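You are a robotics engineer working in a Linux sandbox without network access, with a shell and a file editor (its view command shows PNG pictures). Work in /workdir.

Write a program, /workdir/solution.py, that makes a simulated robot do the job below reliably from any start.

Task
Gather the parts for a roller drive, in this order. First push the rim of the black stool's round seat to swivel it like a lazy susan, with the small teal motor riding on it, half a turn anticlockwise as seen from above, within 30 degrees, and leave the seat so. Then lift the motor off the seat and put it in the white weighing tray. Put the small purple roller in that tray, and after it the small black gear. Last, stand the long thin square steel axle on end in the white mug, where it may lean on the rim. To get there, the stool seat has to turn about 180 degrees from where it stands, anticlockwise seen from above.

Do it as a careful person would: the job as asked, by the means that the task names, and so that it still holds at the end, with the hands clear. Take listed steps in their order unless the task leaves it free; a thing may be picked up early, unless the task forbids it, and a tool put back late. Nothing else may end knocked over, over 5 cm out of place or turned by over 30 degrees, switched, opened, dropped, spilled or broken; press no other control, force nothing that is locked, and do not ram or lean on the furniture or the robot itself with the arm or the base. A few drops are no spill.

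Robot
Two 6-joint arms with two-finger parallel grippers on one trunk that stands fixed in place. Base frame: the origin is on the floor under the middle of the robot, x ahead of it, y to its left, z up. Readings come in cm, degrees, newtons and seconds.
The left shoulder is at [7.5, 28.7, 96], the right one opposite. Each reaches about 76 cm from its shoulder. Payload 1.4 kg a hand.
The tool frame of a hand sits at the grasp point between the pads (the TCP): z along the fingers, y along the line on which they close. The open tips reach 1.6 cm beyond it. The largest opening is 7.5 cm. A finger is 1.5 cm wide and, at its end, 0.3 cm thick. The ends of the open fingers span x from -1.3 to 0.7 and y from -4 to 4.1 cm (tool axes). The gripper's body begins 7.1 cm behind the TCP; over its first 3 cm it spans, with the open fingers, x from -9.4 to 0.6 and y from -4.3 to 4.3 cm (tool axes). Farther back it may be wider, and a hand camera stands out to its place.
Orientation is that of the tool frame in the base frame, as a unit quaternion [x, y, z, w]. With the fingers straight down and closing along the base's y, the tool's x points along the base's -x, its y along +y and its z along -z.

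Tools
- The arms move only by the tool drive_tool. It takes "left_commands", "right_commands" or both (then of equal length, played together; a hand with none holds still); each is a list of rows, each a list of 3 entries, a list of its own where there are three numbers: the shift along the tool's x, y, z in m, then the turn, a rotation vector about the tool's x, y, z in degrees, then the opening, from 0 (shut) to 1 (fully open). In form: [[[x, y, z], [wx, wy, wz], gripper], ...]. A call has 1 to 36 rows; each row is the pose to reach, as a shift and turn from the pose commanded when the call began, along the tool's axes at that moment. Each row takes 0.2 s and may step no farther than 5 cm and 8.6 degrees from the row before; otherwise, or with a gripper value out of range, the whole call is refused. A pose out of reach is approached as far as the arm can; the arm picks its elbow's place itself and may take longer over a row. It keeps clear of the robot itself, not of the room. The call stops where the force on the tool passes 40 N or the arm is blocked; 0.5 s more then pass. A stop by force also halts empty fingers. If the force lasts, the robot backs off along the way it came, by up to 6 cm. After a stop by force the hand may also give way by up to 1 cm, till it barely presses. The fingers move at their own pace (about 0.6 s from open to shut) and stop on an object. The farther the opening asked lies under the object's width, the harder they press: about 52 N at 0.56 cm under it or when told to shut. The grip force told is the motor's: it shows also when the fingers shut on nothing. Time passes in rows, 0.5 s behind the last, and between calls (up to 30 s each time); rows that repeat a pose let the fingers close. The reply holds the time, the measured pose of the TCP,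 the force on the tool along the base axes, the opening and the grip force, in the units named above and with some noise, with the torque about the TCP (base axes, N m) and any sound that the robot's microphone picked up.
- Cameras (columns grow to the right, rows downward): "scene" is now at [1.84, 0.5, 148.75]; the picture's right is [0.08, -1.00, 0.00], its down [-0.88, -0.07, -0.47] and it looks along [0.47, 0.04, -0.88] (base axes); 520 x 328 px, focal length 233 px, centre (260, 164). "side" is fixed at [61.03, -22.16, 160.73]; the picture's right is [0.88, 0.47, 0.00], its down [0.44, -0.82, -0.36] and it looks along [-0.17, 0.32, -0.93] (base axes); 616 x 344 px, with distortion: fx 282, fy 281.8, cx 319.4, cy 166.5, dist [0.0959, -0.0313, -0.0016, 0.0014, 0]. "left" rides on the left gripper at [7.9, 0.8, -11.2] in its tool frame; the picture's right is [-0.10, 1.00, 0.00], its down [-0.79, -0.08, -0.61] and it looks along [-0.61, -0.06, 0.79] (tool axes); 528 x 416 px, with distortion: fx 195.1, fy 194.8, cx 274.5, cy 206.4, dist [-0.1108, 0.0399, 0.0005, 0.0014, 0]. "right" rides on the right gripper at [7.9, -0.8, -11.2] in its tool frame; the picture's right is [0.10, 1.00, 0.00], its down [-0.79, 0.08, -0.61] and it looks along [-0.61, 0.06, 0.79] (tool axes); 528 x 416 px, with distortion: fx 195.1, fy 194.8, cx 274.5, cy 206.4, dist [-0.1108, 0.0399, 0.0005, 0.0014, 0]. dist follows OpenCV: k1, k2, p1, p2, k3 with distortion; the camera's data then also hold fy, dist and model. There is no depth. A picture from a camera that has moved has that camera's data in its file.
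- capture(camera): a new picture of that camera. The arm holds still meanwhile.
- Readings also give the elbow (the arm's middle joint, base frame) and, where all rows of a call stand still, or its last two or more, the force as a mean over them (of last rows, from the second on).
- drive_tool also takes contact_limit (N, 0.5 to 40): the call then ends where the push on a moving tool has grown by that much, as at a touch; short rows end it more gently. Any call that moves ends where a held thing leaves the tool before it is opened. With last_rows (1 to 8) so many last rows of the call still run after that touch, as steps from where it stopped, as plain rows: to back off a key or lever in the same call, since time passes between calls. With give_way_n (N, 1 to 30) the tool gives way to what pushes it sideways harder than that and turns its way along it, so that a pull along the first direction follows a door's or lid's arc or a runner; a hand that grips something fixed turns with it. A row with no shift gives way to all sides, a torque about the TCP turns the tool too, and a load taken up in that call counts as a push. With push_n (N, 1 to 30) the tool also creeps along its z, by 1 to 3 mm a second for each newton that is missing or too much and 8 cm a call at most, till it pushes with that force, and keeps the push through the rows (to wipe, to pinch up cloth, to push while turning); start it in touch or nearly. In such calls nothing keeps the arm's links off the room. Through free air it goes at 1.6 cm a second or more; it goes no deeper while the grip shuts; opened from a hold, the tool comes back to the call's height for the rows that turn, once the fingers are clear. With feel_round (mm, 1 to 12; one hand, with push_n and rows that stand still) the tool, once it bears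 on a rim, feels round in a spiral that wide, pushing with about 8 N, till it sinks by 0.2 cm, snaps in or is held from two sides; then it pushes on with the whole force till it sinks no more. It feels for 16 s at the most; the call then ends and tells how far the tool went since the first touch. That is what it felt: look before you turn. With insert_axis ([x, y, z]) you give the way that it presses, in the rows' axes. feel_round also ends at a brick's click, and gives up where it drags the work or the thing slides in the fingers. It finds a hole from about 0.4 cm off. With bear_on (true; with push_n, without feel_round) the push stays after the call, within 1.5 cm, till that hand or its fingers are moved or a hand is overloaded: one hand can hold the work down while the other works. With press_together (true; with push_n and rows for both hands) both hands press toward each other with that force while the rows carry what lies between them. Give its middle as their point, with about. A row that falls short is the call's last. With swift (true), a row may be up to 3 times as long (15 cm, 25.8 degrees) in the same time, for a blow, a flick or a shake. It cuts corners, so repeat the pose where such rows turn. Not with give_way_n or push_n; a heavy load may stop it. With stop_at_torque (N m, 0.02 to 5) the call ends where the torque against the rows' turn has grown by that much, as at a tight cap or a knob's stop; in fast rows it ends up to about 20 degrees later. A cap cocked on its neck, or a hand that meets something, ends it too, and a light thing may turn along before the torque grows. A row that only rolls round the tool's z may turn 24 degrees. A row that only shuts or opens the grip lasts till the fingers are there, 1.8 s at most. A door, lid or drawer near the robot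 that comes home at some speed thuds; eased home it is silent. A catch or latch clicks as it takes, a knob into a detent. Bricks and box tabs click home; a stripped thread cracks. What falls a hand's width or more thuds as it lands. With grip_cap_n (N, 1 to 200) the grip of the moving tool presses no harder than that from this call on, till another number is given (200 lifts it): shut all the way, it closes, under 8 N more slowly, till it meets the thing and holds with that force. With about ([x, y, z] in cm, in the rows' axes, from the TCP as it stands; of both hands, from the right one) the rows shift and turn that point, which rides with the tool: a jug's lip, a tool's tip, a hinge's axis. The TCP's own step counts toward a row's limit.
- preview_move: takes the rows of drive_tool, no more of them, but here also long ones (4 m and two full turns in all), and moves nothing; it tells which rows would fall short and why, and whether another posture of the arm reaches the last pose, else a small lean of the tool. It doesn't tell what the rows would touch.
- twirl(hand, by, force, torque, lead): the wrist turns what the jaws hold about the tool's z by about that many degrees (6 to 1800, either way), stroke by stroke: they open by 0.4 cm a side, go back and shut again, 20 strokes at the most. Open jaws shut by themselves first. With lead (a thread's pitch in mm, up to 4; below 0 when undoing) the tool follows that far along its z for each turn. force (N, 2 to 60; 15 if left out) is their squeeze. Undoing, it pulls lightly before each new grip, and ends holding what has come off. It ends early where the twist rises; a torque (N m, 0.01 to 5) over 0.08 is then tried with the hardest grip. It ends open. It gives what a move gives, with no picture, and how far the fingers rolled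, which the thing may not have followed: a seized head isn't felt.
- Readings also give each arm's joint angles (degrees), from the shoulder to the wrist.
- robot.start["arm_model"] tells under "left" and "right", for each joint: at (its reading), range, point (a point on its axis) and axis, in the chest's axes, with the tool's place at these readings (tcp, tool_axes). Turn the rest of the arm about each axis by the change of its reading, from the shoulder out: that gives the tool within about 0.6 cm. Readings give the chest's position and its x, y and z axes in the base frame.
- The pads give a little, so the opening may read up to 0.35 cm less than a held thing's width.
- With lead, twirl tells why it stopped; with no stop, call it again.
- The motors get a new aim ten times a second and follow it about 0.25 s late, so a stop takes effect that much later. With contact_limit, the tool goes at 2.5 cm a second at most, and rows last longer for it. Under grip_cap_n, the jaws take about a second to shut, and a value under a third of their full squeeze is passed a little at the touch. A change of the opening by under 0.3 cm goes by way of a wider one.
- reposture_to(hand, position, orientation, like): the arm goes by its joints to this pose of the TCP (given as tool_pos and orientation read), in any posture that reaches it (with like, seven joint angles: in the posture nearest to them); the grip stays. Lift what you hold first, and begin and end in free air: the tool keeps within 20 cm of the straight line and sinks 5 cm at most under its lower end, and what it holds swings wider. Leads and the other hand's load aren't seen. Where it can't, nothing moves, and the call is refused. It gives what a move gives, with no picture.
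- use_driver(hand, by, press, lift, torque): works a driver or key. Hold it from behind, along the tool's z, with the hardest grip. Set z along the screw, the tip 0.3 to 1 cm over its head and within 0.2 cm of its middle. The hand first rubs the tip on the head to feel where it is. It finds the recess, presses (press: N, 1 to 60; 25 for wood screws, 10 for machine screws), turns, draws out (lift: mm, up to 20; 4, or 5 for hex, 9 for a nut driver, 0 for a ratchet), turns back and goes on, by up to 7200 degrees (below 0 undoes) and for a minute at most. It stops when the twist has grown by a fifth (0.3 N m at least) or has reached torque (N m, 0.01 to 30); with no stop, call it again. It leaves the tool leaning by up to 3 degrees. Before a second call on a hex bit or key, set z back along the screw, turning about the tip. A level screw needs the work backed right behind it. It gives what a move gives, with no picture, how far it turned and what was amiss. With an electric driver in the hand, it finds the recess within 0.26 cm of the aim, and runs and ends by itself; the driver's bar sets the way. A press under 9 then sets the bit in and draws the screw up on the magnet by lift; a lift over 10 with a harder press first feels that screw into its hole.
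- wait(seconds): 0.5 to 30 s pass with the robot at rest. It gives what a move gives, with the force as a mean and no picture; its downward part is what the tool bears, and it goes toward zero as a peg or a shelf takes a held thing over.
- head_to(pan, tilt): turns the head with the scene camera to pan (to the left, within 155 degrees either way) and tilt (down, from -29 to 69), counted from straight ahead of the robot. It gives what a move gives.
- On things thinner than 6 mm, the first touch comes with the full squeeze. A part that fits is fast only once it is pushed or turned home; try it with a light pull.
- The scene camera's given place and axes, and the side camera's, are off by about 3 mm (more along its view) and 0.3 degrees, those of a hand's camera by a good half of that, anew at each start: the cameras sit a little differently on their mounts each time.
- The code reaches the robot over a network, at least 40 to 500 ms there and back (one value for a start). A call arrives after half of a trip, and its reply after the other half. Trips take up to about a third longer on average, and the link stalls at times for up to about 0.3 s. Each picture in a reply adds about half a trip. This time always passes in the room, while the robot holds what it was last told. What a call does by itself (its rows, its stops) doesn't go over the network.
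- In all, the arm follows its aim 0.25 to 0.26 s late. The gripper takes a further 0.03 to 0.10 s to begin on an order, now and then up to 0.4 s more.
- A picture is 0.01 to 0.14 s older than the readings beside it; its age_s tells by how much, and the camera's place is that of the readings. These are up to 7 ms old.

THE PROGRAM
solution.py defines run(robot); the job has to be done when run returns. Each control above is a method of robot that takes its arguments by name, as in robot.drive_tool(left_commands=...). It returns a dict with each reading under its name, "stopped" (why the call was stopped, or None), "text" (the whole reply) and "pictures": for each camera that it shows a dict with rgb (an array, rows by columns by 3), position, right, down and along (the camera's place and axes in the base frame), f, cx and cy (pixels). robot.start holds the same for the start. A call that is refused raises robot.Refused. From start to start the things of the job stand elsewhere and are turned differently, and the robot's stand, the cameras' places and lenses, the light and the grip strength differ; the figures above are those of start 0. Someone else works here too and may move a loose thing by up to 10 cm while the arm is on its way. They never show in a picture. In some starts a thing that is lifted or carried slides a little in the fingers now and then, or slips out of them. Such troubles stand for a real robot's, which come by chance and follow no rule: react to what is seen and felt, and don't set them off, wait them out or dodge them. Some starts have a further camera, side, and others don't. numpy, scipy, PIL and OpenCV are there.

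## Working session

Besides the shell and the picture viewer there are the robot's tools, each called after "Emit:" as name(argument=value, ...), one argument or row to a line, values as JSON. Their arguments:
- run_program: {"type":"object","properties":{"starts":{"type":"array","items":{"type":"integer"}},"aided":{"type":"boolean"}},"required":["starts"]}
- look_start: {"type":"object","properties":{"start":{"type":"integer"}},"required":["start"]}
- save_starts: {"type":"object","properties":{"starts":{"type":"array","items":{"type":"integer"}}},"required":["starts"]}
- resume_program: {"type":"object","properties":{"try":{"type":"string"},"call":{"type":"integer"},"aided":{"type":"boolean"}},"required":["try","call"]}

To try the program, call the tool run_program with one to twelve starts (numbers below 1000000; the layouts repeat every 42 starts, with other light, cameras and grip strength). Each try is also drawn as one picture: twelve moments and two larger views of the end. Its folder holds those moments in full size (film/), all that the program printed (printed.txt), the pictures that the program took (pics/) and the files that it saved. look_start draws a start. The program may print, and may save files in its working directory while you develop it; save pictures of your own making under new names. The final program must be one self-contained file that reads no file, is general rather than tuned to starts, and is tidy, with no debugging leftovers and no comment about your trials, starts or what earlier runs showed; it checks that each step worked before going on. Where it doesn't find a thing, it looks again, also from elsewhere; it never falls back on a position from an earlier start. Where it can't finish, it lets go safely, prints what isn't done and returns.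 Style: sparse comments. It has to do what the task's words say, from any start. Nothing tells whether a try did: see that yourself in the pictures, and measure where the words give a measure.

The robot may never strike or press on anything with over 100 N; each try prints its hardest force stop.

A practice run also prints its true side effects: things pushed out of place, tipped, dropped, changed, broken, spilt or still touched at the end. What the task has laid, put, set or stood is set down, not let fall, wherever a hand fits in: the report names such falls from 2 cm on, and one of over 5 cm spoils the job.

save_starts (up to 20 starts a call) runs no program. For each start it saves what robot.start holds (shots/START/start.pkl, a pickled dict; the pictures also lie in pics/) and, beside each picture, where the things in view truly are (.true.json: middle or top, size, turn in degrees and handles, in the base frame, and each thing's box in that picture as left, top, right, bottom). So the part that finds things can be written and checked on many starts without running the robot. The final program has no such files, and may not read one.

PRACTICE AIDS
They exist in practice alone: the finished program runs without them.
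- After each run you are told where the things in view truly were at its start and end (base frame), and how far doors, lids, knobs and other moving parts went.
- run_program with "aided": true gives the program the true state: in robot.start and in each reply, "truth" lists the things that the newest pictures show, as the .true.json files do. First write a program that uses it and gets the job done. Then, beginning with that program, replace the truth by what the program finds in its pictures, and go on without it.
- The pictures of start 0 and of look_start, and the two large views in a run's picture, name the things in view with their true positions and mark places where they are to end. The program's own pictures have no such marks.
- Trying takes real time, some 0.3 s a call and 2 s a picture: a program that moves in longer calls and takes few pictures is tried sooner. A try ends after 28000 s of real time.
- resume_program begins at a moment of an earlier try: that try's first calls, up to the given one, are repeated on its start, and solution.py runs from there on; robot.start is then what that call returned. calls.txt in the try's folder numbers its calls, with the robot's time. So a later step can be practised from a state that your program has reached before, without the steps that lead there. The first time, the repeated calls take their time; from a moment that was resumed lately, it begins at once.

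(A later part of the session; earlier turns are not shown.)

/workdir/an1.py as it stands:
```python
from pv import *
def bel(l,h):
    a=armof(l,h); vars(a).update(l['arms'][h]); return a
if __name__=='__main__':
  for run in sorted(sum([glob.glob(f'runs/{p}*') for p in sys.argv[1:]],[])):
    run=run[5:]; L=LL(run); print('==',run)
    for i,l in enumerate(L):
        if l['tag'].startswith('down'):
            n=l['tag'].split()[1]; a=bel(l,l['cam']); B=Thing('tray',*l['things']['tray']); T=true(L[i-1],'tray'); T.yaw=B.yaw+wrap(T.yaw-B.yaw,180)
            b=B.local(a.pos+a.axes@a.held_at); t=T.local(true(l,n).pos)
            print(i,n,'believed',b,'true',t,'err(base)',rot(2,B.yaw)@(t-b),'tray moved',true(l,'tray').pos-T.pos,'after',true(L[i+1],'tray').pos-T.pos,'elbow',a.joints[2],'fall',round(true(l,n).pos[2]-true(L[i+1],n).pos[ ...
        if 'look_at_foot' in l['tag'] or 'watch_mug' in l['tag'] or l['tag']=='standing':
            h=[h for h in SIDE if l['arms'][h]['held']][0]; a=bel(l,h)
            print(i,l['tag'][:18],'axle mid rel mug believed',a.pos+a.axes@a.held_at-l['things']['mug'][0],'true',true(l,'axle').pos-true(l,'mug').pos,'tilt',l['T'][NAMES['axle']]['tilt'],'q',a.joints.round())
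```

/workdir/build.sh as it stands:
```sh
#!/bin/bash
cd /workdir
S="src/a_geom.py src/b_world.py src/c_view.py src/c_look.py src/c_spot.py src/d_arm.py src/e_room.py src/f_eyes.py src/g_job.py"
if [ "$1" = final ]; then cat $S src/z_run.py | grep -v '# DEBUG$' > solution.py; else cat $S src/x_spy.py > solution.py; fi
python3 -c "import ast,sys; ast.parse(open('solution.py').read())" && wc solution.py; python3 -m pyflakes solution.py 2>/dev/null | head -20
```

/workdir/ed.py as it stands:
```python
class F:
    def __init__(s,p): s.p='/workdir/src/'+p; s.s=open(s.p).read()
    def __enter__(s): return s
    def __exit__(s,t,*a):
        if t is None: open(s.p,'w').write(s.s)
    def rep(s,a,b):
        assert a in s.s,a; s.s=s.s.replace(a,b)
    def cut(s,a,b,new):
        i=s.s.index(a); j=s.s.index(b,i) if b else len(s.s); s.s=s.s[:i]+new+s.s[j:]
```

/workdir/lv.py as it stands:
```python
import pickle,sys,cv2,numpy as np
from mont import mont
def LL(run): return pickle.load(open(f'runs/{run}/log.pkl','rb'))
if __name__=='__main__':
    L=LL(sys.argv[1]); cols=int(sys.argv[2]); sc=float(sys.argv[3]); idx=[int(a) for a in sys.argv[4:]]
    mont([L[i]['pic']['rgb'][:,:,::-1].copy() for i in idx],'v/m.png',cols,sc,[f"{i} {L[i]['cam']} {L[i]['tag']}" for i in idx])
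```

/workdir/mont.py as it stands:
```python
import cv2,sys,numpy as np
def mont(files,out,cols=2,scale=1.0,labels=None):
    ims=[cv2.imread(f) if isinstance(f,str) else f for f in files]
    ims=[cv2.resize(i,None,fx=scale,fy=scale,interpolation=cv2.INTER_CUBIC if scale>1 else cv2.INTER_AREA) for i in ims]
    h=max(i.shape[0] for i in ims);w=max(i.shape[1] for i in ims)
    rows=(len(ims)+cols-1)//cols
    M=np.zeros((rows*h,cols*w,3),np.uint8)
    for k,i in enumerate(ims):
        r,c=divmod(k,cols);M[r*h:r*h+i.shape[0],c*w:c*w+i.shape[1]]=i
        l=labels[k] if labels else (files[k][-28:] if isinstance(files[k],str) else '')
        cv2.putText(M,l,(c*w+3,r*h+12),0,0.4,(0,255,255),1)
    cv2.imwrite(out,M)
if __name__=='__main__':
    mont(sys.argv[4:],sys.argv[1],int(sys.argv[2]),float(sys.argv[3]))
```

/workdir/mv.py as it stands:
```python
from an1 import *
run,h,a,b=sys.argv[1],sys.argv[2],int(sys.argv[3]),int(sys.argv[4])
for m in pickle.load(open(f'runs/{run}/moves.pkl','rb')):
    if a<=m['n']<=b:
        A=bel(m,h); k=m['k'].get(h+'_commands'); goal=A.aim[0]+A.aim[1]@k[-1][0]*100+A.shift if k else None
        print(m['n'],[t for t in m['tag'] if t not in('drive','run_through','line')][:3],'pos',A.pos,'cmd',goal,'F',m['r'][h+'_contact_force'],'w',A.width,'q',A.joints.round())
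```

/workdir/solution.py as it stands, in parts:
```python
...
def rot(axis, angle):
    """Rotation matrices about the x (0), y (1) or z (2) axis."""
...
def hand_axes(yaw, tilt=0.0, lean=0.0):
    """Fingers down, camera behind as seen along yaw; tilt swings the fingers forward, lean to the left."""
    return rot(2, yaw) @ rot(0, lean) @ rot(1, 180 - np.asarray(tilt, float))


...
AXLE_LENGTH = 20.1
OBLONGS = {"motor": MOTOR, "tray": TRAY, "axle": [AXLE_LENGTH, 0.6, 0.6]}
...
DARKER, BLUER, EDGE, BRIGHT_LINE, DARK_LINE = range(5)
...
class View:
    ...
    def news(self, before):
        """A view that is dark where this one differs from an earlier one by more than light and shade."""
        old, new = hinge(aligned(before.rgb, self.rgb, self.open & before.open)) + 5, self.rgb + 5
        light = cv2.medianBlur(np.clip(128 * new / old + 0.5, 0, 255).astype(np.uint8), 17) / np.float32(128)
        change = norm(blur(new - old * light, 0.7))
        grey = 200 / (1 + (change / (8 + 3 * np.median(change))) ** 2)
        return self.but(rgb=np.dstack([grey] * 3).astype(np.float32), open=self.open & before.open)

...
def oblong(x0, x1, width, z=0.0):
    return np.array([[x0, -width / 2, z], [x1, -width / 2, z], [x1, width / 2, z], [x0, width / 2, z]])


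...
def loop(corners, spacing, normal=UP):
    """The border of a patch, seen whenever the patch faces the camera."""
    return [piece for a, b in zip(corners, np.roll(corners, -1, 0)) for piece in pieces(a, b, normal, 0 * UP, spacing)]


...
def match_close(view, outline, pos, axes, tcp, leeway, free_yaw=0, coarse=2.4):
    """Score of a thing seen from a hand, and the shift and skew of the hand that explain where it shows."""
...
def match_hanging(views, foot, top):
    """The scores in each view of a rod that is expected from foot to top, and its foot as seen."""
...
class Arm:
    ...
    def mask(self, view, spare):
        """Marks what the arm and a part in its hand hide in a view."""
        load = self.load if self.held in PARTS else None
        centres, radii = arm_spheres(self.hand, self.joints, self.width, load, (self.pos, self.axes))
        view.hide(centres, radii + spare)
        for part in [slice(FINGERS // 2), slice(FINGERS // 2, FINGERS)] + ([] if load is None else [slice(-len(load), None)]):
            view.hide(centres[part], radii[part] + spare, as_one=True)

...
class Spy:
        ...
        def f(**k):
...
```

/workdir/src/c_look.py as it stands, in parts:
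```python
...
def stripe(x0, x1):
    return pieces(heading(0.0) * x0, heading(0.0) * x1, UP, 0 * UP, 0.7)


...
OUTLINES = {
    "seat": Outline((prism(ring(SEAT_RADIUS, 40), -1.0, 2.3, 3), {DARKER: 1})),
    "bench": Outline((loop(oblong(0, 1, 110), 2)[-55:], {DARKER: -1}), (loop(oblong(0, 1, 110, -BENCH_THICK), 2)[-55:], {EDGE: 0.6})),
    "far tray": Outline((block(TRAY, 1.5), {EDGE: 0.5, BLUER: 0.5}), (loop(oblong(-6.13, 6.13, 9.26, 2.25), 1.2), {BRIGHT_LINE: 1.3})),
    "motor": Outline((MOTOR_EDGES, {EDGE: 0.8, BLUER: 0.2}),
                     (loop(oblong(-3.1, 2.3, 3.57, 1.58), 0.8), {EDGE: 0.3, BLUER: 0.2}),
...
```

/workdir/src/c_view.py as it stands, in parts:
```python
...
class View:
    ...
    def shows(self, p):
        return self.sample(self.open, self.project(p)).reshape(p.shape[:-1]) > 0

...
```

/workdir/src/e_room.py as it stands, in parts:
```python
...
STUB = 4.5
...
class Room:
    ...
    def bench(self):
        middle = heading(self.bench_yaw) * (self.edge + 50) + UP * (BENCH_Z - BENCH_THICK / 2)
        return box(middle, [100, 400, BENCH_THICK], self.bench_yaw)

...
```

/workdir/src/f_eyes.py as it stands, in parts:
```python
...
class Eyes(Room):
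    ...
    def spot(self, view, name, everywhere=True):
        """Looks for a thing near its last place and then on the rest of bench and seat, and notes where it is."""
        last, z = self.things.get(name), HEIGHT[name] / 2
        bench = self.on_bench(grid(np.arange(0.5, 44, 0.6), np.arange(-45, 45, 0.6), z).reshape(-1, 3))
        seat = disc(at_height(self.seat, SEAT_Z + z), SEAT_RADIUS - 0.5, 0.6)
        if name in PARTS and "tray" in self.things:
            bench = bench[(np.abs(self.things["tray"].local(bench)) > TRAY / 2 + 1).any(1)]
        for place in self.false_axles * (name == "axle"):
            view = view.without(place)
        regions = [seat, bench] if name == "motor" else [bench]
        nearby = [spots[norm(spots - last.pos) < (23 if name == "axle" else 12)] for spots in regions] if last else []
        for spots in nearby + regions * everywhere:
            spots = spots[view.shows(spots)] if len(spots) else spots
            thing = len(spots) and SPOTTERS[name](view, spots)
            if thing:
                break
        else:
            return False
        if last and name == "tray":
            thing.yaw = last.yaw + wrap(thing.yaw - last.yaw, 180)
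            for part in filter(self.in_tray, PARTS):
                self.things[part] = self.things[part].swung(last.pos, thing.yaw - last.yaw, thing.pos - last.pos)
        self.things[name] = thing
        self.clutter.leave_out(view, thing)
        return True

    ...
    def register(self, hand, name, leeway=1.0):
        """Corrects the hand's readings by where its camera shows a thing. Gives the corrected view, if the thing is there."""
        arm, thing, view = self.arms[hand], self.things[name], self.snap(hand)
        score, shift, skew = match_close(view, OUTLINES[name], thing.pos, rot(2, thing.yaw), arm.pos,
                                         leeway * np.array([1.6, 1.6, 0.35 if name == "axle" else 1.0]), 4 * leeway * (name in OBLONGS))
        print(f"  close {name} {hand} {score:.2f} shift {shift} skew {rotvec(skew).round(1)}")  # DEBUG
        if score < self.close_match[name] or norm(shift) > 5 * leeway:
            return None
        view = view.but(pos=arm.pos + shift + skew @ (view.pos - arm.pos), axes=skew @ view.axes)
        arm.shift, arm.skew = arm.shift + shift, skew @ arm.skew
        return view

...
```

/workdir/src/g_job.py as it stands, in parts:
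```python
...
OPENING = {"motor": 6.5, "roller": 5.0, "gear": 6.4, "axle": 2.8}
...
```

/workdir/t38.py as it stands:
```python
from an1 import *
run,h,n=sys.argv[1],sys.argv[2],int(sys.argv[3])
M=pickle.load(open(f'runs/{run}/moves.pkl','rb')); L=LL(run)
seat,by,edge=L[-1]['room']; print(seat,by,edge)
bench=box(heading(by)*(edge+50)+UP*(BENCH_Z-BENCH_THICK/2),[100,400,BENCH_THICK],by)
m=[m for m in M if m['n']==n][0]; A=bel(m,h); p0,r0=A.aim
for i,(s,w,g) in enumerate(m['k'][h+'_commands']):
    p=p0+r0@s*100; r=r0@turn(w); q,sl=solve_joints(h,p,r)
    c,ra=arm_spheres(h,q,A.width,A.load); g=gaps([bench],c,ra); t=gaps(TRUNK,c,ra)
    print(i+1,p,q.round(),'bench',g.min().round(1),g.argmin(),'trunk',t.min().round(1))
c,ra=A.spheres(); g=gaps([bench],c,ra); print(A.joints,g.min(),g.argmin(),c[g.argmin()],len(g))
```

```bash
cd /workdir && for n in roller gear motor axle; do echo $n; cat runs/01[7-9]_*/out.txt runs/02*/out.txt | grep "close $n" | awk '{print $4}' | sort -n | head -32 | tr '\n' ' '; echo; done; python3 t38.py 025_start128 left 61 | head -14; python3 mv.py 025_start128 left 59 63;  python3 mv.py 021_start120 right 77 80; python3 lv.py 025_start48 3 1.0 19 20 21
```

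```text
roller
0.39 0.48 0.54 0.55 0.62 0.69 0.70 0.70 0.71 0.72 0.76 0.76 0.76 0.76 0.77 0.77 0.77 0.77 0.77 0.78 0.78 0.79 0.79 0.79 0.80 0.80 0.81 0.83 0.84 0.85 0.86 0.86 
gear
0.45 0.91 0.91 0.91 0.92 0.92 0.92 0.92 0.93 0.93 0.93 0.93 0.93 0.93 0.94 0.94 0.94 0.94 0.94 0.94 0.94 0.94 0.94 0.94 0.94 0.94 0.95 0.95 0.95 0.95 0.95 0.95 
motor
0.25 0.58 0.60 0.60 0.62 0.63 0.63 0.64 0.64 0.65 0.65 0.66 0.66 0.66 0.66 0.66 0.66 0.67 0.67 0.67 0.68 0.68 0.68 0.68 0.68 0.68 0.68 0.68 0.68 0.68 0.68 0.68 
axle
0.65 0.66 0.66 0.66 0.66 0.66 0.66 0.67 0.68 0.68 0.68 0.69 0.69 0.69 0.71 0.71 0.71 0.71 0.72 0.72 0.72 0.73 0.73 0.73 0.73 0.73 0.73 0.74 0.74 0.74 0.74 0.74 
[50.2   4.77 46.3 ] -0.1500000000000008 54.68402478636489
1 [40.45 13.75 57.92] [-19.  68. 108.  -9. -27.  68.] bench 5.2 63 trunk 6.7
2 [41.05 12.34 58.57] [-21.  68. 107.  -8. -27.  66.] bench 5.1 63 trunk 6.8
3 [41.81 10.18 59.59] [-23.  67. 105.  -8. -27.  63.] bench 5.2 63 trunk 6.9
4 [42.4   7.99 60.66] [-26.  66. 103.  -7. -26.  60.] bench 5.7 63 trunk 7.1
5 [42.88  5.77 61.69] [-28.  65. 101.  -7. -25.  57.] bench 6.3 63 trunk 7.2
6 [43.46  3.47 62.49] [-31.  65.  99.  -7. -24.  53.] bench 7.0 63 trunk 7.2
7 [43.89  1.15 63.31] [-33.  65.  96.  -7. -23.  49.] bench 7.1 39 trunk 7.2
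8 [44.2  -1.19 64.15] [-35.  65.  94.  -7. -22.  46.] bench 6.9 39 trunk 7.2
9 [44.34 -3.53 65.03] [-38.  65.  92.  -8. -21.  42.] bench 7.0 39 trunk 7.2
10 [44.33 -5.86 65.96] [-40.  65.  90.  -8. -20.  38.] bench 7.2 36 trunk 7.2
11 [44.18 -8.16 66.93] [-42.  65.  87.  -8. -19.  35.] bench 7.5 36 trunk 7.2
12 [ 44.48 -10.15  68.4 ] [-43.  64.  85.  -8. -18.  32.] bench 7.4 36 trunk 7.2
13 [ 44.75 -12.07  69.98] [-44.  64.  82.  -7. -18.  29.] bench 7.3 70 trunk 7.3
59 ['pick:motor', 'gather:motor'] pos [40.05 15.31 56.45] cmd [40.68 15.04 57.31] F [1.7, 0.0, -6.0] w 3.74 q [-18.  70. 108.  -9. -27.  69.]
61 ['follow', 'travel', 'go'] pos [43.63 -2.79 64.13] cmd [ 49.25 -20.69  85.15] F [-0.1, 0.4, 1.6] w 0.0 q [-37.  65.  92.  -7. -21.  42.]
62 ['regain_aim', 'travel', 'park'] pos [43.44 -2.79 64.25] cmd None F [4.4, -4.3, -6.2] w 0.0 q [-38.  65.  92.  -7. -21.  42.]
63 ['follow', 'travel', 'park'] pos [ 30.12  45.89 102.15] cmd [ 29.87  45.69 102.19] F [4.1, 1.2, 2.2] w 0.0 q [34. -0. 95. 70. -3.  7.]
77 ['pick:motor', 'gather:motor'] pos [49.88 -6.59 54.14] cmd [51.44 -5.81 56.05] F [2.4, 1.2, -6.4] w 3.78 q [ 30.  87.  90. -45.  -0.  -8.]
79 ['follow', 'travel', 'go'] pos [46.01  4.71 59.54] cmd [57.58  6.23 84.31] F [0.4, 0.2, 2.6] w 0.0 q [ 40.  77.  91. -34.   0.   6.]
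80 ['follow', 'travel', 'park'] pos [ 37.78 -42.81  95.63] cmd [ 37.89 -42.88  96.02] F [-3.8, 2.1, -3.4] w 0.0 q [-22.   9.  99.  54.  -3.  10.]
```

View /workdir/v/m.png

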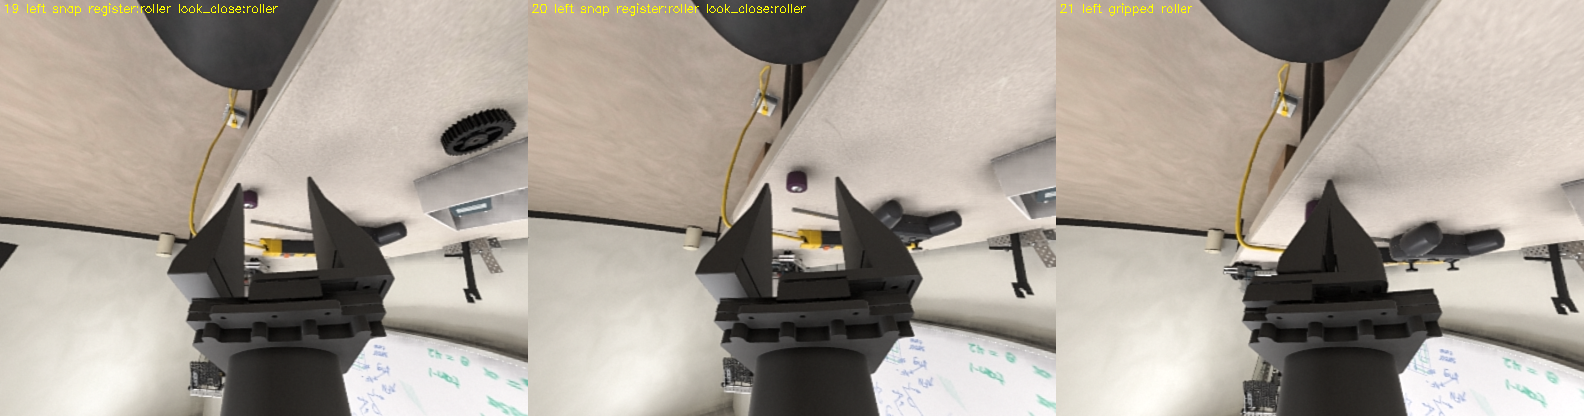

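```bash
cd /workdir && cat src/c_view.py; ./build.sh final; cat > lint.py <<'E'
import ast,collections,re
src=open('solution.py').read(); t=ast.parse(src)
words=collections.Counter(re.findall(r'[A-Za-z_]\w*',src))
for n in ast.walk(t):
    if isinstance(n,(ast.FunctionDef,ast.ClassDef)) and words[n.name]<2 and n.name!='run' and not n.name.startswith('__'): print('unused def',n.name)
    if isinstance(n,ast.Attribute) and isinstance(n.ctx,ast.Store) and words[n.attr]<2: print('unused attr',n.attr)
    if isinstance(n,ast.FunctionDef):
        st={x.id for x in ast.walk(n) if isinstance(x,ast.Name) and isinstance(x.ctx,ast.Store)}|{a.arg for a in n.args.args}
        ld={x.id for x in ast.walk(n) if isinstance(x,ast.Name) and isinstance(x.ctx,ast.Load)}
        for v in st-ld-{'_','self'}: print('unused var',n.name,v)
ld={x.id for x in ast.walk(t) if isinstance(x,ast.Name) and isinstance(x.ctx,ast.Load)}
for n in t.body:
    if isinstance(n,ast.Assign):
        for x in ast.walk(n):
            if isinstance(x,ast.Name) and isinstance(x.ctx,ast.Store) and x.id not in ld: print('unused const',x.id)
    if isinstance(n,(ast.FunctionDef,ast.ClassDef)) and n.name not in ld: print('top unused',n.name)
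print('longest line',max(map(len,src.splitlines())), 'prints',[l.strip()[:70] for l in src.splitlines() if 'print(' in l])
print('triple blank',len(re.findall(r'\n\n\n\n',src)))
E
python3 lint.py
```

```text
# Pictures. Each cue is a field of complex numbers whose angle tells the direction across an edge or a line.
DARKER, BLUER, EDGE, BRIGHT_LINE, DARK_LINE = range(5)


def blur(image, sigma):
    return cv2.GaussianBlur(image, (0, 0), sigma) if sigma else image


def slope(image):
    dy, dx = np.gradient(image)
    return dx + 1j * dy


def saturate(field, power, floor=2.0):
    """Scales a field to about one on clear edges and to little in the grain."""
    energy = (np.abs(field) ** (2 / power)).astype(np.float32)
    return field / (1.8 * blur(energy, 1.5) + floor * np.median(energy) + 1e-3) ** (power / 2)


def aligned(old, new, mask):
    """The old picture, moved by the little that the camera has drifted."""
    greys = [rgb.mean(2).astype(np.uint8) for rgb in (old, new)]
    corners = cv2.goodFeaturesToTrack(greys[0], 150, 0.01, 8, mask=mask)
    if corners is None or len(corners) < 10:
        return old
    drift, _ = cv2.estimateAffine2D(corners, cv2.calcOpticalFlowPyrLK(*greys, corners, None)[0], ransacReprojThreshold=0.7)
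    return old if drift is None else cv2.warpAffine(old, drift, mask.shape[::-1], flags=cv2.INTER_CUBIC, borderMode=cv2.BORDER_REPLICATE)


class View:
    """A picture with its camera, the parts of it that the robot hides, and its cues."""

    def __init__(self, picture):
        self.rgb = np.asarray(picture["rgb"], np.float32)
        self.pos = np.array(picture["position"], float)
        self.axes = np.array([picture["right"], picture["down"], picture["along"]], float).T
        self.focal = np.array([picture["f"], picture.get("fy") or picture["f"]])
        self.middle = np.array([picture["cx"], picture["cy"]]) - 0.5
        self.dist = np.zeros(5) if picture.get("dist") is None else np.array(picture["dist"], float)
        self.open = np.ones(self.rgb.shape[:2], np.uint8)
        self.fields = {}

    def project(self, p):
        """Pixels as column + i row."""
        x, y, z = np.moveaxis(((p - self.pos) @ self.axes).astype(np.float32), -1, 0)
        z = np.maximum(z, 0.25 * np.hypot(x, y) + 1e-6)
        x, y = x / z, y / z
        if self.dist.any():
            k1, k2, p1, p2, k3 = self.dist.tolist()
            r2 = x * x + y * y
            k = 1 + r2 * (k1 + r2 * (k2 + r2 * k3)) + 2 * (p1 * y + p2 * x)
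            x, y = x * k + p2 * r2, y * k + p1 * r2
        (fx, fy), (cx, cy) = self.focal.tolist(), self.middle.tolist()
        return cx + fx * x + 1j * (cy + fy * y)

    def hull(self, p):
        pixels, mask = self.project(p).ravel(), np.zeros_like(self.open)
        return cv2.fillConvexPoly(mask, cv2.convexHull(np.c_[pixels.real, pixels.imag].round().astype(np.int32)), 1)

    def hide(self, centres, radii, as_one=False):
        ahead = (centres - self.pos) @ self.axes[:, 2] > radii
        centres, radii = centres[ahead], radii[ahead]
        across = unit(np.cross(centres - self.pos, self.axes[:, 1]))
        frames = np.stack([across, unit(np.cross(centres - self.pos, across))], 1)
        rims = centres[:, None] + radii[:, None, None] * (ring(1, 12)[:, :2] @ frames)
        for rim in [rims] if as_one and rims.size else rims:
            self.open &= 1 - self.hull(rim)

    def but(self, **changes):
        view = copy.copy(self)
        vars(view).update(changes, fields={})
        return view

    def within(self, p):
        return self.but(open=self.open & self.hull(p))

    def without(self, p):
        p = p[(p - self.pos) @ self.axes[:, 2] > 0.3]
        return self.but(open=self.open & (1 - self.hull(p))) if len(p) else self

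    def news(self, before):
        """A view that is dark where this one differs from an earlier one by more than light and shade."""
        old, new = hinge(aligned(before.rgb, self.rgb, self.open & before.open)) + 5, self.rgb + 5
        light = cv2.medianBlur(np.clip(128 * new / old + 0.5, 0, 255).astype(np.uint8), 17) / np.float32(128)
        change = norm(blur(new - old * light, 0.7))
        grey = 200 / (1 + (change / (8 + 3 * np.median(change))) ** 2)
        return self.but(rgb=np.dstack([grey] * 3).astype(np.float32), open=self.open & before.open)

    @staticmethod
    def sample(image, pixels):
        pixels = np.atleast_2d(pixels)
        return cv2.remap(image, pixels.real.astype(np.float32), pixels.imag.astype(np.float32), cv2.INTER_LINEAR)

    def colours(self, p):
        return self.sample(self.rgb, self.project(p)).reshape(p.shape)

    def shows(self, p):
        return self.sample(self.open, self.project(p)).reshape(p.shape[:-1]) > 0

    def cue(self, kind):
        grey = blur(self.rgb.mean(2), 0.8)
        red, _, blue = np.moveaxis(blur(self.rgb, 1.1), 2, 0)
        tint = 200 * (blue - red) / (blue + red + 100)
        if kind == DARKER:
            return saturate(slope(grey), 1)
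        if kind == BLUER:
            return saturate(-slope(tint), 1)
        if kind == EDGE:
            return saturate(slope(grey) ** 2 + slope(2 * tint) ** 2, 2)
        dx, dy = slope(slope(grey).real), slope(slope(grey).imag)
        bend, sign = dx + 1j * dy, 1 if kind == DARK_LINE else -1
        return saturate(sign * bend, 1) * np.clip(sign * (dx.real + dy.imag) / (np.abs(bend) + 1e-6), 0, 1)

    def field(self, kind, sigma):
        if (kind, sigma) not in self.fields:
            if sigma:
                gain = np.hypot(1, sigma / 1.4)
                field = blur(self.field(kind, 0), sigma) * np.float32([gain, gain, 1])
            else:
                cue = self.cue(kind) * self.open
                field = np.dstack([cue.real, cue.imag, self.open]).astype(np.float32)
            self.fields[kind, sigma] = field
        return self.fields[kind, sigma]


def ring(radius, count=20, z=0.0):
    return at_height(radius * heading(np.arange(count) * 360 / count), z)


def oblong(x0, x1, width, z=0.0):
    return np.array([[x0, -width / 2, z], [x1, -width / 2, z], [x1, width / 2, z], [x0, width / 2, z]])


def pieces(start, end, left, right, spacing):
    """An edge between two faces, cut into short pieces: middle, direction and the faces' normals."""
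    count = max(1, int(round(norm(end - start) / spacing)))
    step = (end - start) / count
    return [(start + (k + 0.5) * step, step, left, right) for k in range(count)]


def loop(corners, spacing, normal=UP):
    """The border of a patch, seen whenever the patch faces the camera."""
    return [piece for a, b in zip(corners, np.roll(corners, -1, 0)) for piece in pieces(a, b, normal, 0 * UP, spacing)]


def prism(corners, low, high, spacing):
    """The edges of an upright prism, seen where they lie on its silhouette."""
    after = np.roll(corners, -1, 0)
    sides = unit(np.cross(after - corners, UP))
    edges = []
    for a, b, side, next_side in zip(corners, after, sides, np.roll(sides, -1, 0)):
        edges += pieces(a + high * UP, b + high * UP, UP, side, spacing)
        edges += pieces(a + low * UP, b + low * UP, side, -UP, spacing)
        edges += pieces(b + low * UP, b + high * UP, side, next_side, spacing)
    return edges


class Outline:
    """How a thing looks: groups of edge pieces, each with the weights of the cues expected along it."""

    def __init__(self, *groups):
        self.groups = [(np.array(edges).transpose(1, 0, 2), cues) for edges, cues in groups]
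        self.radius = max(norm(edges[0]).max() for edges, _ in self.groups)

    def score(self, view, pos, axes, sigma=0.0):
        """Near one for a clear match and near nought for none, for each of the poses."""
        to_base = np.swapaxes(axes, -1, -2)
        eye = (view.pos - pos)[:, None] @ axes
        total = length = 0.0
        for (points, steps, left, right), cues in self.groups:
            side = (eye[:, 0] @ left.T > (points * left).sum(1)) * np.float32(1) - (eye[:, 0] @ right.T > (points * right).sum(1))
            seen = side.any(0)
            a, b = (view.project(pos[:, None] + (points + k * steps)[seen] @ to_base) for k in (-0.5, 0.5))
            outward = 1j * (b - a) * side[:, seen]
            size = np.minimum(np.abs(outward), 40)
            outward /= np.abs(outward) + 1e-6
            for kind, weight in cues.items():
                found = view.sample(view.field(kind, sigma), (a + b) / 2) if seen.any() else np.zeros(a.shape + (3,))
                across = outward if kind in (DARKER, BLUER) else outward ** 2
                total += weight * (size * (found[..., 0] * across.real + found[..., 1] * across.imag)).sum(1)
                length += abs(weight) * (size * (0.25 + 0.75 * found[..., 2])).sum(1)
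        return total / (length + 1e-6)


def climb(score, pos, axes, moves, sigmas, tries=40, keep=4):
    """Improves several poses by ever smaller random moves (rows of shift and turn, each about a pixel). Best first."""
    rng = np.random.default_rng(0)
    for k, sigma in enumerate(sigmas):
        size = 1.2 * sigma if sigma else 0.12 * (len(sigmas) - k + 1)
        twist = rng.normal(size=(len(pos), tries, len(moves))) * rng.uniform(0.2, 1.3, (tries, 1)) * size @ moves
        twist[:, 0] = 0
        new_pos = (pos[:, None] + twist[..., :3]).reshape(-1, 3)
        new_axes = turn(twist[..., 3:].reshape(-1, 3)) @ np.repeat(axes, tries, 0)
        scores = score(new_pos, new_axes, sigma)
        best = scores.reshape(-1, tries).argmax(1) + tries * np.arange(len(pos))
        best = best[np.argsort(-scores[best])][:max(keep, int(0.85 * len(best)))]
        pos, axes = new_pos[best], new_axes[best]
    return scores[best], pos, axes


def peaks(scores, spots, apart, count):
    found = []
    while len(found) < count and scores.max() > -np.inf:
        found.append(np.argmax(scores))
        scores = np.where(norm(spots - spots[found[-1]]) < apart, -np.inf, scores)
    return found


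def sweep(view, outline, spots, yaws=(0.0,), count=16):
    """The best matches of an upright outline near any of the spots, as (score, position, yaw)."""
    spots = spots[view.shows(spots)]
    if not len(spots):
        return []
    scores = np.array([np.concatenate([outline.score(view, part, rot(2, yaw), 1.2)
                                       for part in np.array_split(spots, len(spots) // 2000 + 1)]) for yaw in yaws])
    starts = peaks(scores.max(0), spots, 1.5, count)
    pixel = norm(spots[starts[0]] - view.pos) / view.focal[0]
    moves = pixel * np.array([[1, 0, 0, 0, 0, 0], [0, 1, 0, 0, 0, 0], [0, 0, 0, 0, 0, 70 / outline.radius * (len(yaws) > 1)]])
    scores, pos, axes = climb(lambda *pose: outline.score(view, *pose), spots[starts],
                              rot(2, np.asarray(yaws)[scores.argmax(0)[starts]]), moves, [1.2, 1.2, 0.6, 0.6, 0, 0, 0], keep=count)
    return list(zip(scores, pos, bearing(axes[..., 0])))


def match_close(view, outline, pos, axes, tcp, leeway, free_yaw=0, coarse=2.4):
    """Score of a thing seen from a hand, and the shift and skew of the hand that explain where it shows."""
    def error(seen_pos, seen_axes):
        skew = axes @ np.swapaxes(seen_axes, -1, -2)
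        return pos - tcp - (skew @ (seen_pos - tcp)[..., None])[..., 0], skew

    def score(seen_pos, seen_axes, sigma):
        shift, skew = error(seen_pos, seen_axes)
        doubt = norm(shift / leeway) ** 2 + norm(rotvec(skew) / [3 * leeway[2], 3 * leeway[2], 3 + free_yaw]) ** 2
        return outline.score(view, seen_pos, seen_axes, sigma) - doubt / 120

    far, sight = norm(pos - view.pos), unit(pos - view.pos)
    pixel = far / view.focal[0]
    across = unit(np.cross(view.axes[:, 1], sight))
    frame = np.array([across, np.cross(sight, across), sight])
    span = max(3.6, 0.16 * far)
    steps = np.arange(-span, span + pixel, 3 * pixel)
    spots = pos + np.transpose(combos(steps, steps, [-1.5, 0, 1.5])) @ frame
    turned = rot(2, np.unique([-free_yaw, 0, free_yaw])) @ axes
    scores = np.array([score(spots, a, coarse) for a in turned])
    starts = peaks(scores.max(0), spots, 7 * pixel, 24)
    moves = np.zeros((6, 6))
    moves[:3, :3] = frame * pixel * np.array([[1], [1], [far / outline.radius]])
    moves[3:, 3:] = np.eye(3) * min(70 * pixel / outline.radius, 1.5)
    _, seen_pos, seen_axes = climb(score, spots[starts], turned[scores.argmax(0)[starts]], moves,
                                   [coarse] * 4 + [1.2] * 6 + [0.6] * 4 + [0] * 4, tries=60, keep=3)
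    return (outline.score(view, seen_pos[:1], seen_axes[:1])[0], *error(seen_pos[0], seen_axes[0]))


 1840 11072 89187 solution.py
longest line 143 prints ['print(f"The {name} was let go in the tray, but shows neither there nor', 'print("The axle was let go in the mug, but shows neither there nor any', 'print("Setback:", why)', 'print("Not done: " + "; ".join(undone) if undone else "Done.")']
triple blank 0
```

```bash
cd /workdir && python3 - <<'E'
from ed import F
with F('c_view.py') as f:
    f.rep('''    def cue(self, kind):''','''    def among(self, spots):
        return spots[self.shows(spots)] if len(spots) else spots

    def cue(self, kind):''')
    f.rep('''    spots = spots[view.shows(spots)]
''','''    spots = view.among(spots)
''')
    f.rep('''    return old if drift is None else cv2.warpAffine(old, drift, mask.shape[::-1], flags=cv2.INTER_CUBIC, borderMode=cv2.BORDER_REPLICATE)''',
'''    if drift is None:
        return old
    return cv2.warpAffine(old, drift, mask.shape[::-1], flags=cv2.INTER_CUBIC, borderMode=cv2.BORDER_REPLICATE)''')
with F('c_spot.py') as f:
    f.rep('''    spots = spots[view.shows(spots)]
''','''    spots = view.among(spots)
''')
with F('f_eyes.py') as f:
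    f.rep('''        for spots in nearby + regions * everywhere:
            spots = spots[view.shows(spots)] if len(spots) else spots
''','''        for spots in map(view.among, nearby + regions * everywhere):
''')
E
./build.sh final; python3 lint.py; awk 'length>132 {print FILENAME": "FNR": "$0}' solution.py; grep -n "#" solution.py
```

```text
 1844 11075 89229 solution.py
longest line 143 prints ['print(f"The {name} was let go in the tray, but shows neither there nor', 'print("The axle was let go in the mug, but shows neither there nor any', 'print("Setback:", why)', 'print("Not done: " + "; ".join(undone) if undone else "Done.")']
triple blank 0
solution.py: 587:     "bench": Outline((loop(oblong(0, 1, 110), 2)[-55:], {DARKER: -1}), (loop(oblong(0, 1, 110, -BENCH_THICK), 2)[-55:], {EDGE: 0.6})),
solution.py: 588:     "far tray": Outline((block(TRAY, 1.5), {EDGE: 0.5, BLUER: 0.5}), (loop(oblong(-6.13, 6.13, 9.26, 2.25), 1.2), {BRIGHT_LINE: 1.3})),
solution.py: 598:     "axle end": Outline((stripe(0.5, 10), {DARK_LINE: 1}), (stripe(10, 19.5), {DARK_LINE: 0.3}), (stripe(-3.5, -1), {DARK_LINE: -1.5}),
solution.py: 1126:         """Brings the hand's camera to look at the target, as nearly as it can along the wanted direction and in a posture like a given one."""
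solution.py: 1128:         screens = [self.bench(), solids[-1]] + [thing.distance for thing in self.things.values() if norm((thing.pos - target)[:2]) > 6]
solution.py: 1275:                                          leeway * np.array([1.6, 1.6, 0.35 if name == "axle" else 1.0]), 4 * leeway * (name in OBLONGS))
solution.py: 1321:         """For each of two cameras that shows the hanging axle: the way across its sight, and how far the free end is off that way."""
solution.py: 1329:         scores, foot = match_hanging([view.news(old) for view, old in zip(views, before)], expected, expected - (AXLE_LENGTH - STUB) * down)
solution.py: 1599:                 total += np.min([self.pose_cost(taker, spot + heading(toward), hand_axes(toward, tilt), OPENING[name], wanted=3.0, near=2.0)
solution.py: 1752:         """Brings the axle's free end over the mug by crossing lines of sight. Gives the TCP for that and the views of the empty mug."""
73:# Kinematics. Joints, alike for both arms: yaw, shoulder, elbow, wrist pitch, wrist yaw, roll.
79:# Near a straight elbow the readings of pose and force cannot be trusted.
134:# The arm as spheres (x, y, z, radius) in the frames of its links. Fingers count y from their pad.
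180:# Solids are functions that give the signed distance of points.
306:# Pictures. Each cue is a field of complex numbers whose angle tells the direction across an edge or a line.
1350:    # The seat
1423:    # Picking up
1489:    # Setting down
1644:    # The axle
1807:    # The whole job
```

```bash
cd /workdir && python3 - <<'E'
from ed import F
with F('c_look.py') as f:
    f.rep('{DARKER: -1}), (loop(oblong(0, 1, 110, -BENCH','{DARKER: -1}),\n                     (loop(oblong(0, 1, 110, -BENCH')
    f.rep('{EDGE: 0.5, BLUER: 0.5}), (loop(','{EDGE: 0.5, BLUER: 0.5}),\n                        (loop(')
    f.rep('{DARK_LINE: 0.3}), (stripe(-3.5','{DARK_LINE: 0.3}),\n                        (stripe(-3.5')
with F('e_room.py') as f:
    f.rep("Brings the hand's camera to look at the target, as nearly as it can along the wanted direction and in a posture like a given one.","Points the hand's camera at the target, about along the wanted direction and in a posture like a given one.")
    f.rep('''        screens = [self.bench(), solids[-1]] + [thing''','''        screens = [self.bench(), solids[-1]]
        screens += [thing''')
with F('f_eyes.py') as f:
    f.rep('''        score, shift, skew = match_close(view, OUTLINES[name], thing.pos, rot(2, thing.yaw), arm.pos,
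                                         leeway * np.array([1.6, 1.6, 0.35 if name == "axle" else 1.0]), 4 * leeway * (name in OBLONGS))''',
'''        spread, free_yaw = leeway * np.array([1.6, 1.6, 0.35 if name == "axle" else 1.0]), 4 * leeway * (name in OBLONGS)
        score, shift, skew = match_close(view, OUTLINES[name], thing.pos, rot(2, thing.yaw), arm.pos, spread, free_yaw)''')
    f.rep("For each of two cameras that shows the hanging axle: the way across its sight, and how far the free end is off that way.","For each camera that shows the hanging axle: the way across its sight, and the free end's error that way.")
    f.rep('''        scores, foot = match_hanging([view.news(old) for view, old in zip(views, before)], expected, expected - (AXLE_LENGTH - STUB) * down)''',
'''        news = [view.news(old) for view, old in zip(views, before)]
        scores, foot = match_hanging(news, expected, expected - (AXLE_LENGTH - STUB) * down)''')
with F('g_job.py') as f:
    f.rep('''hand_axes(toward, tilt), OPENING[name], wanted=3.0, near=2.0)
                                 + tilt / 20 for''','''hand_axes(toward, tilt), OPENING[name],
                                                wanted=3.0, near=2.0) + tilt / 20 for''')
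    f.rep("Brings the axle's free end over the mug by crossing lines of sight. Gives the TCP for that and the views of the empty mug.","Brings the axle's free end over the mug by crossing lines of sight. Gives that TCP and the empty mug's views.")
E
./build.sh final; python3 lint.py | head -3; cp solution.py final_v2.py; python3 -c "import solution"
```

```text
 1849 11069 89303 solution.py
longest line 132 prints ['print(f"The {name} was let go in the tray, but shows neither there nor', 'print("The axle was let go in the mug, but shows neither there nor any', 'print("Setback:", why)', 'print("Not done: " + "; ".join(undone) if undone else "Done.")']
triple blank 0
```

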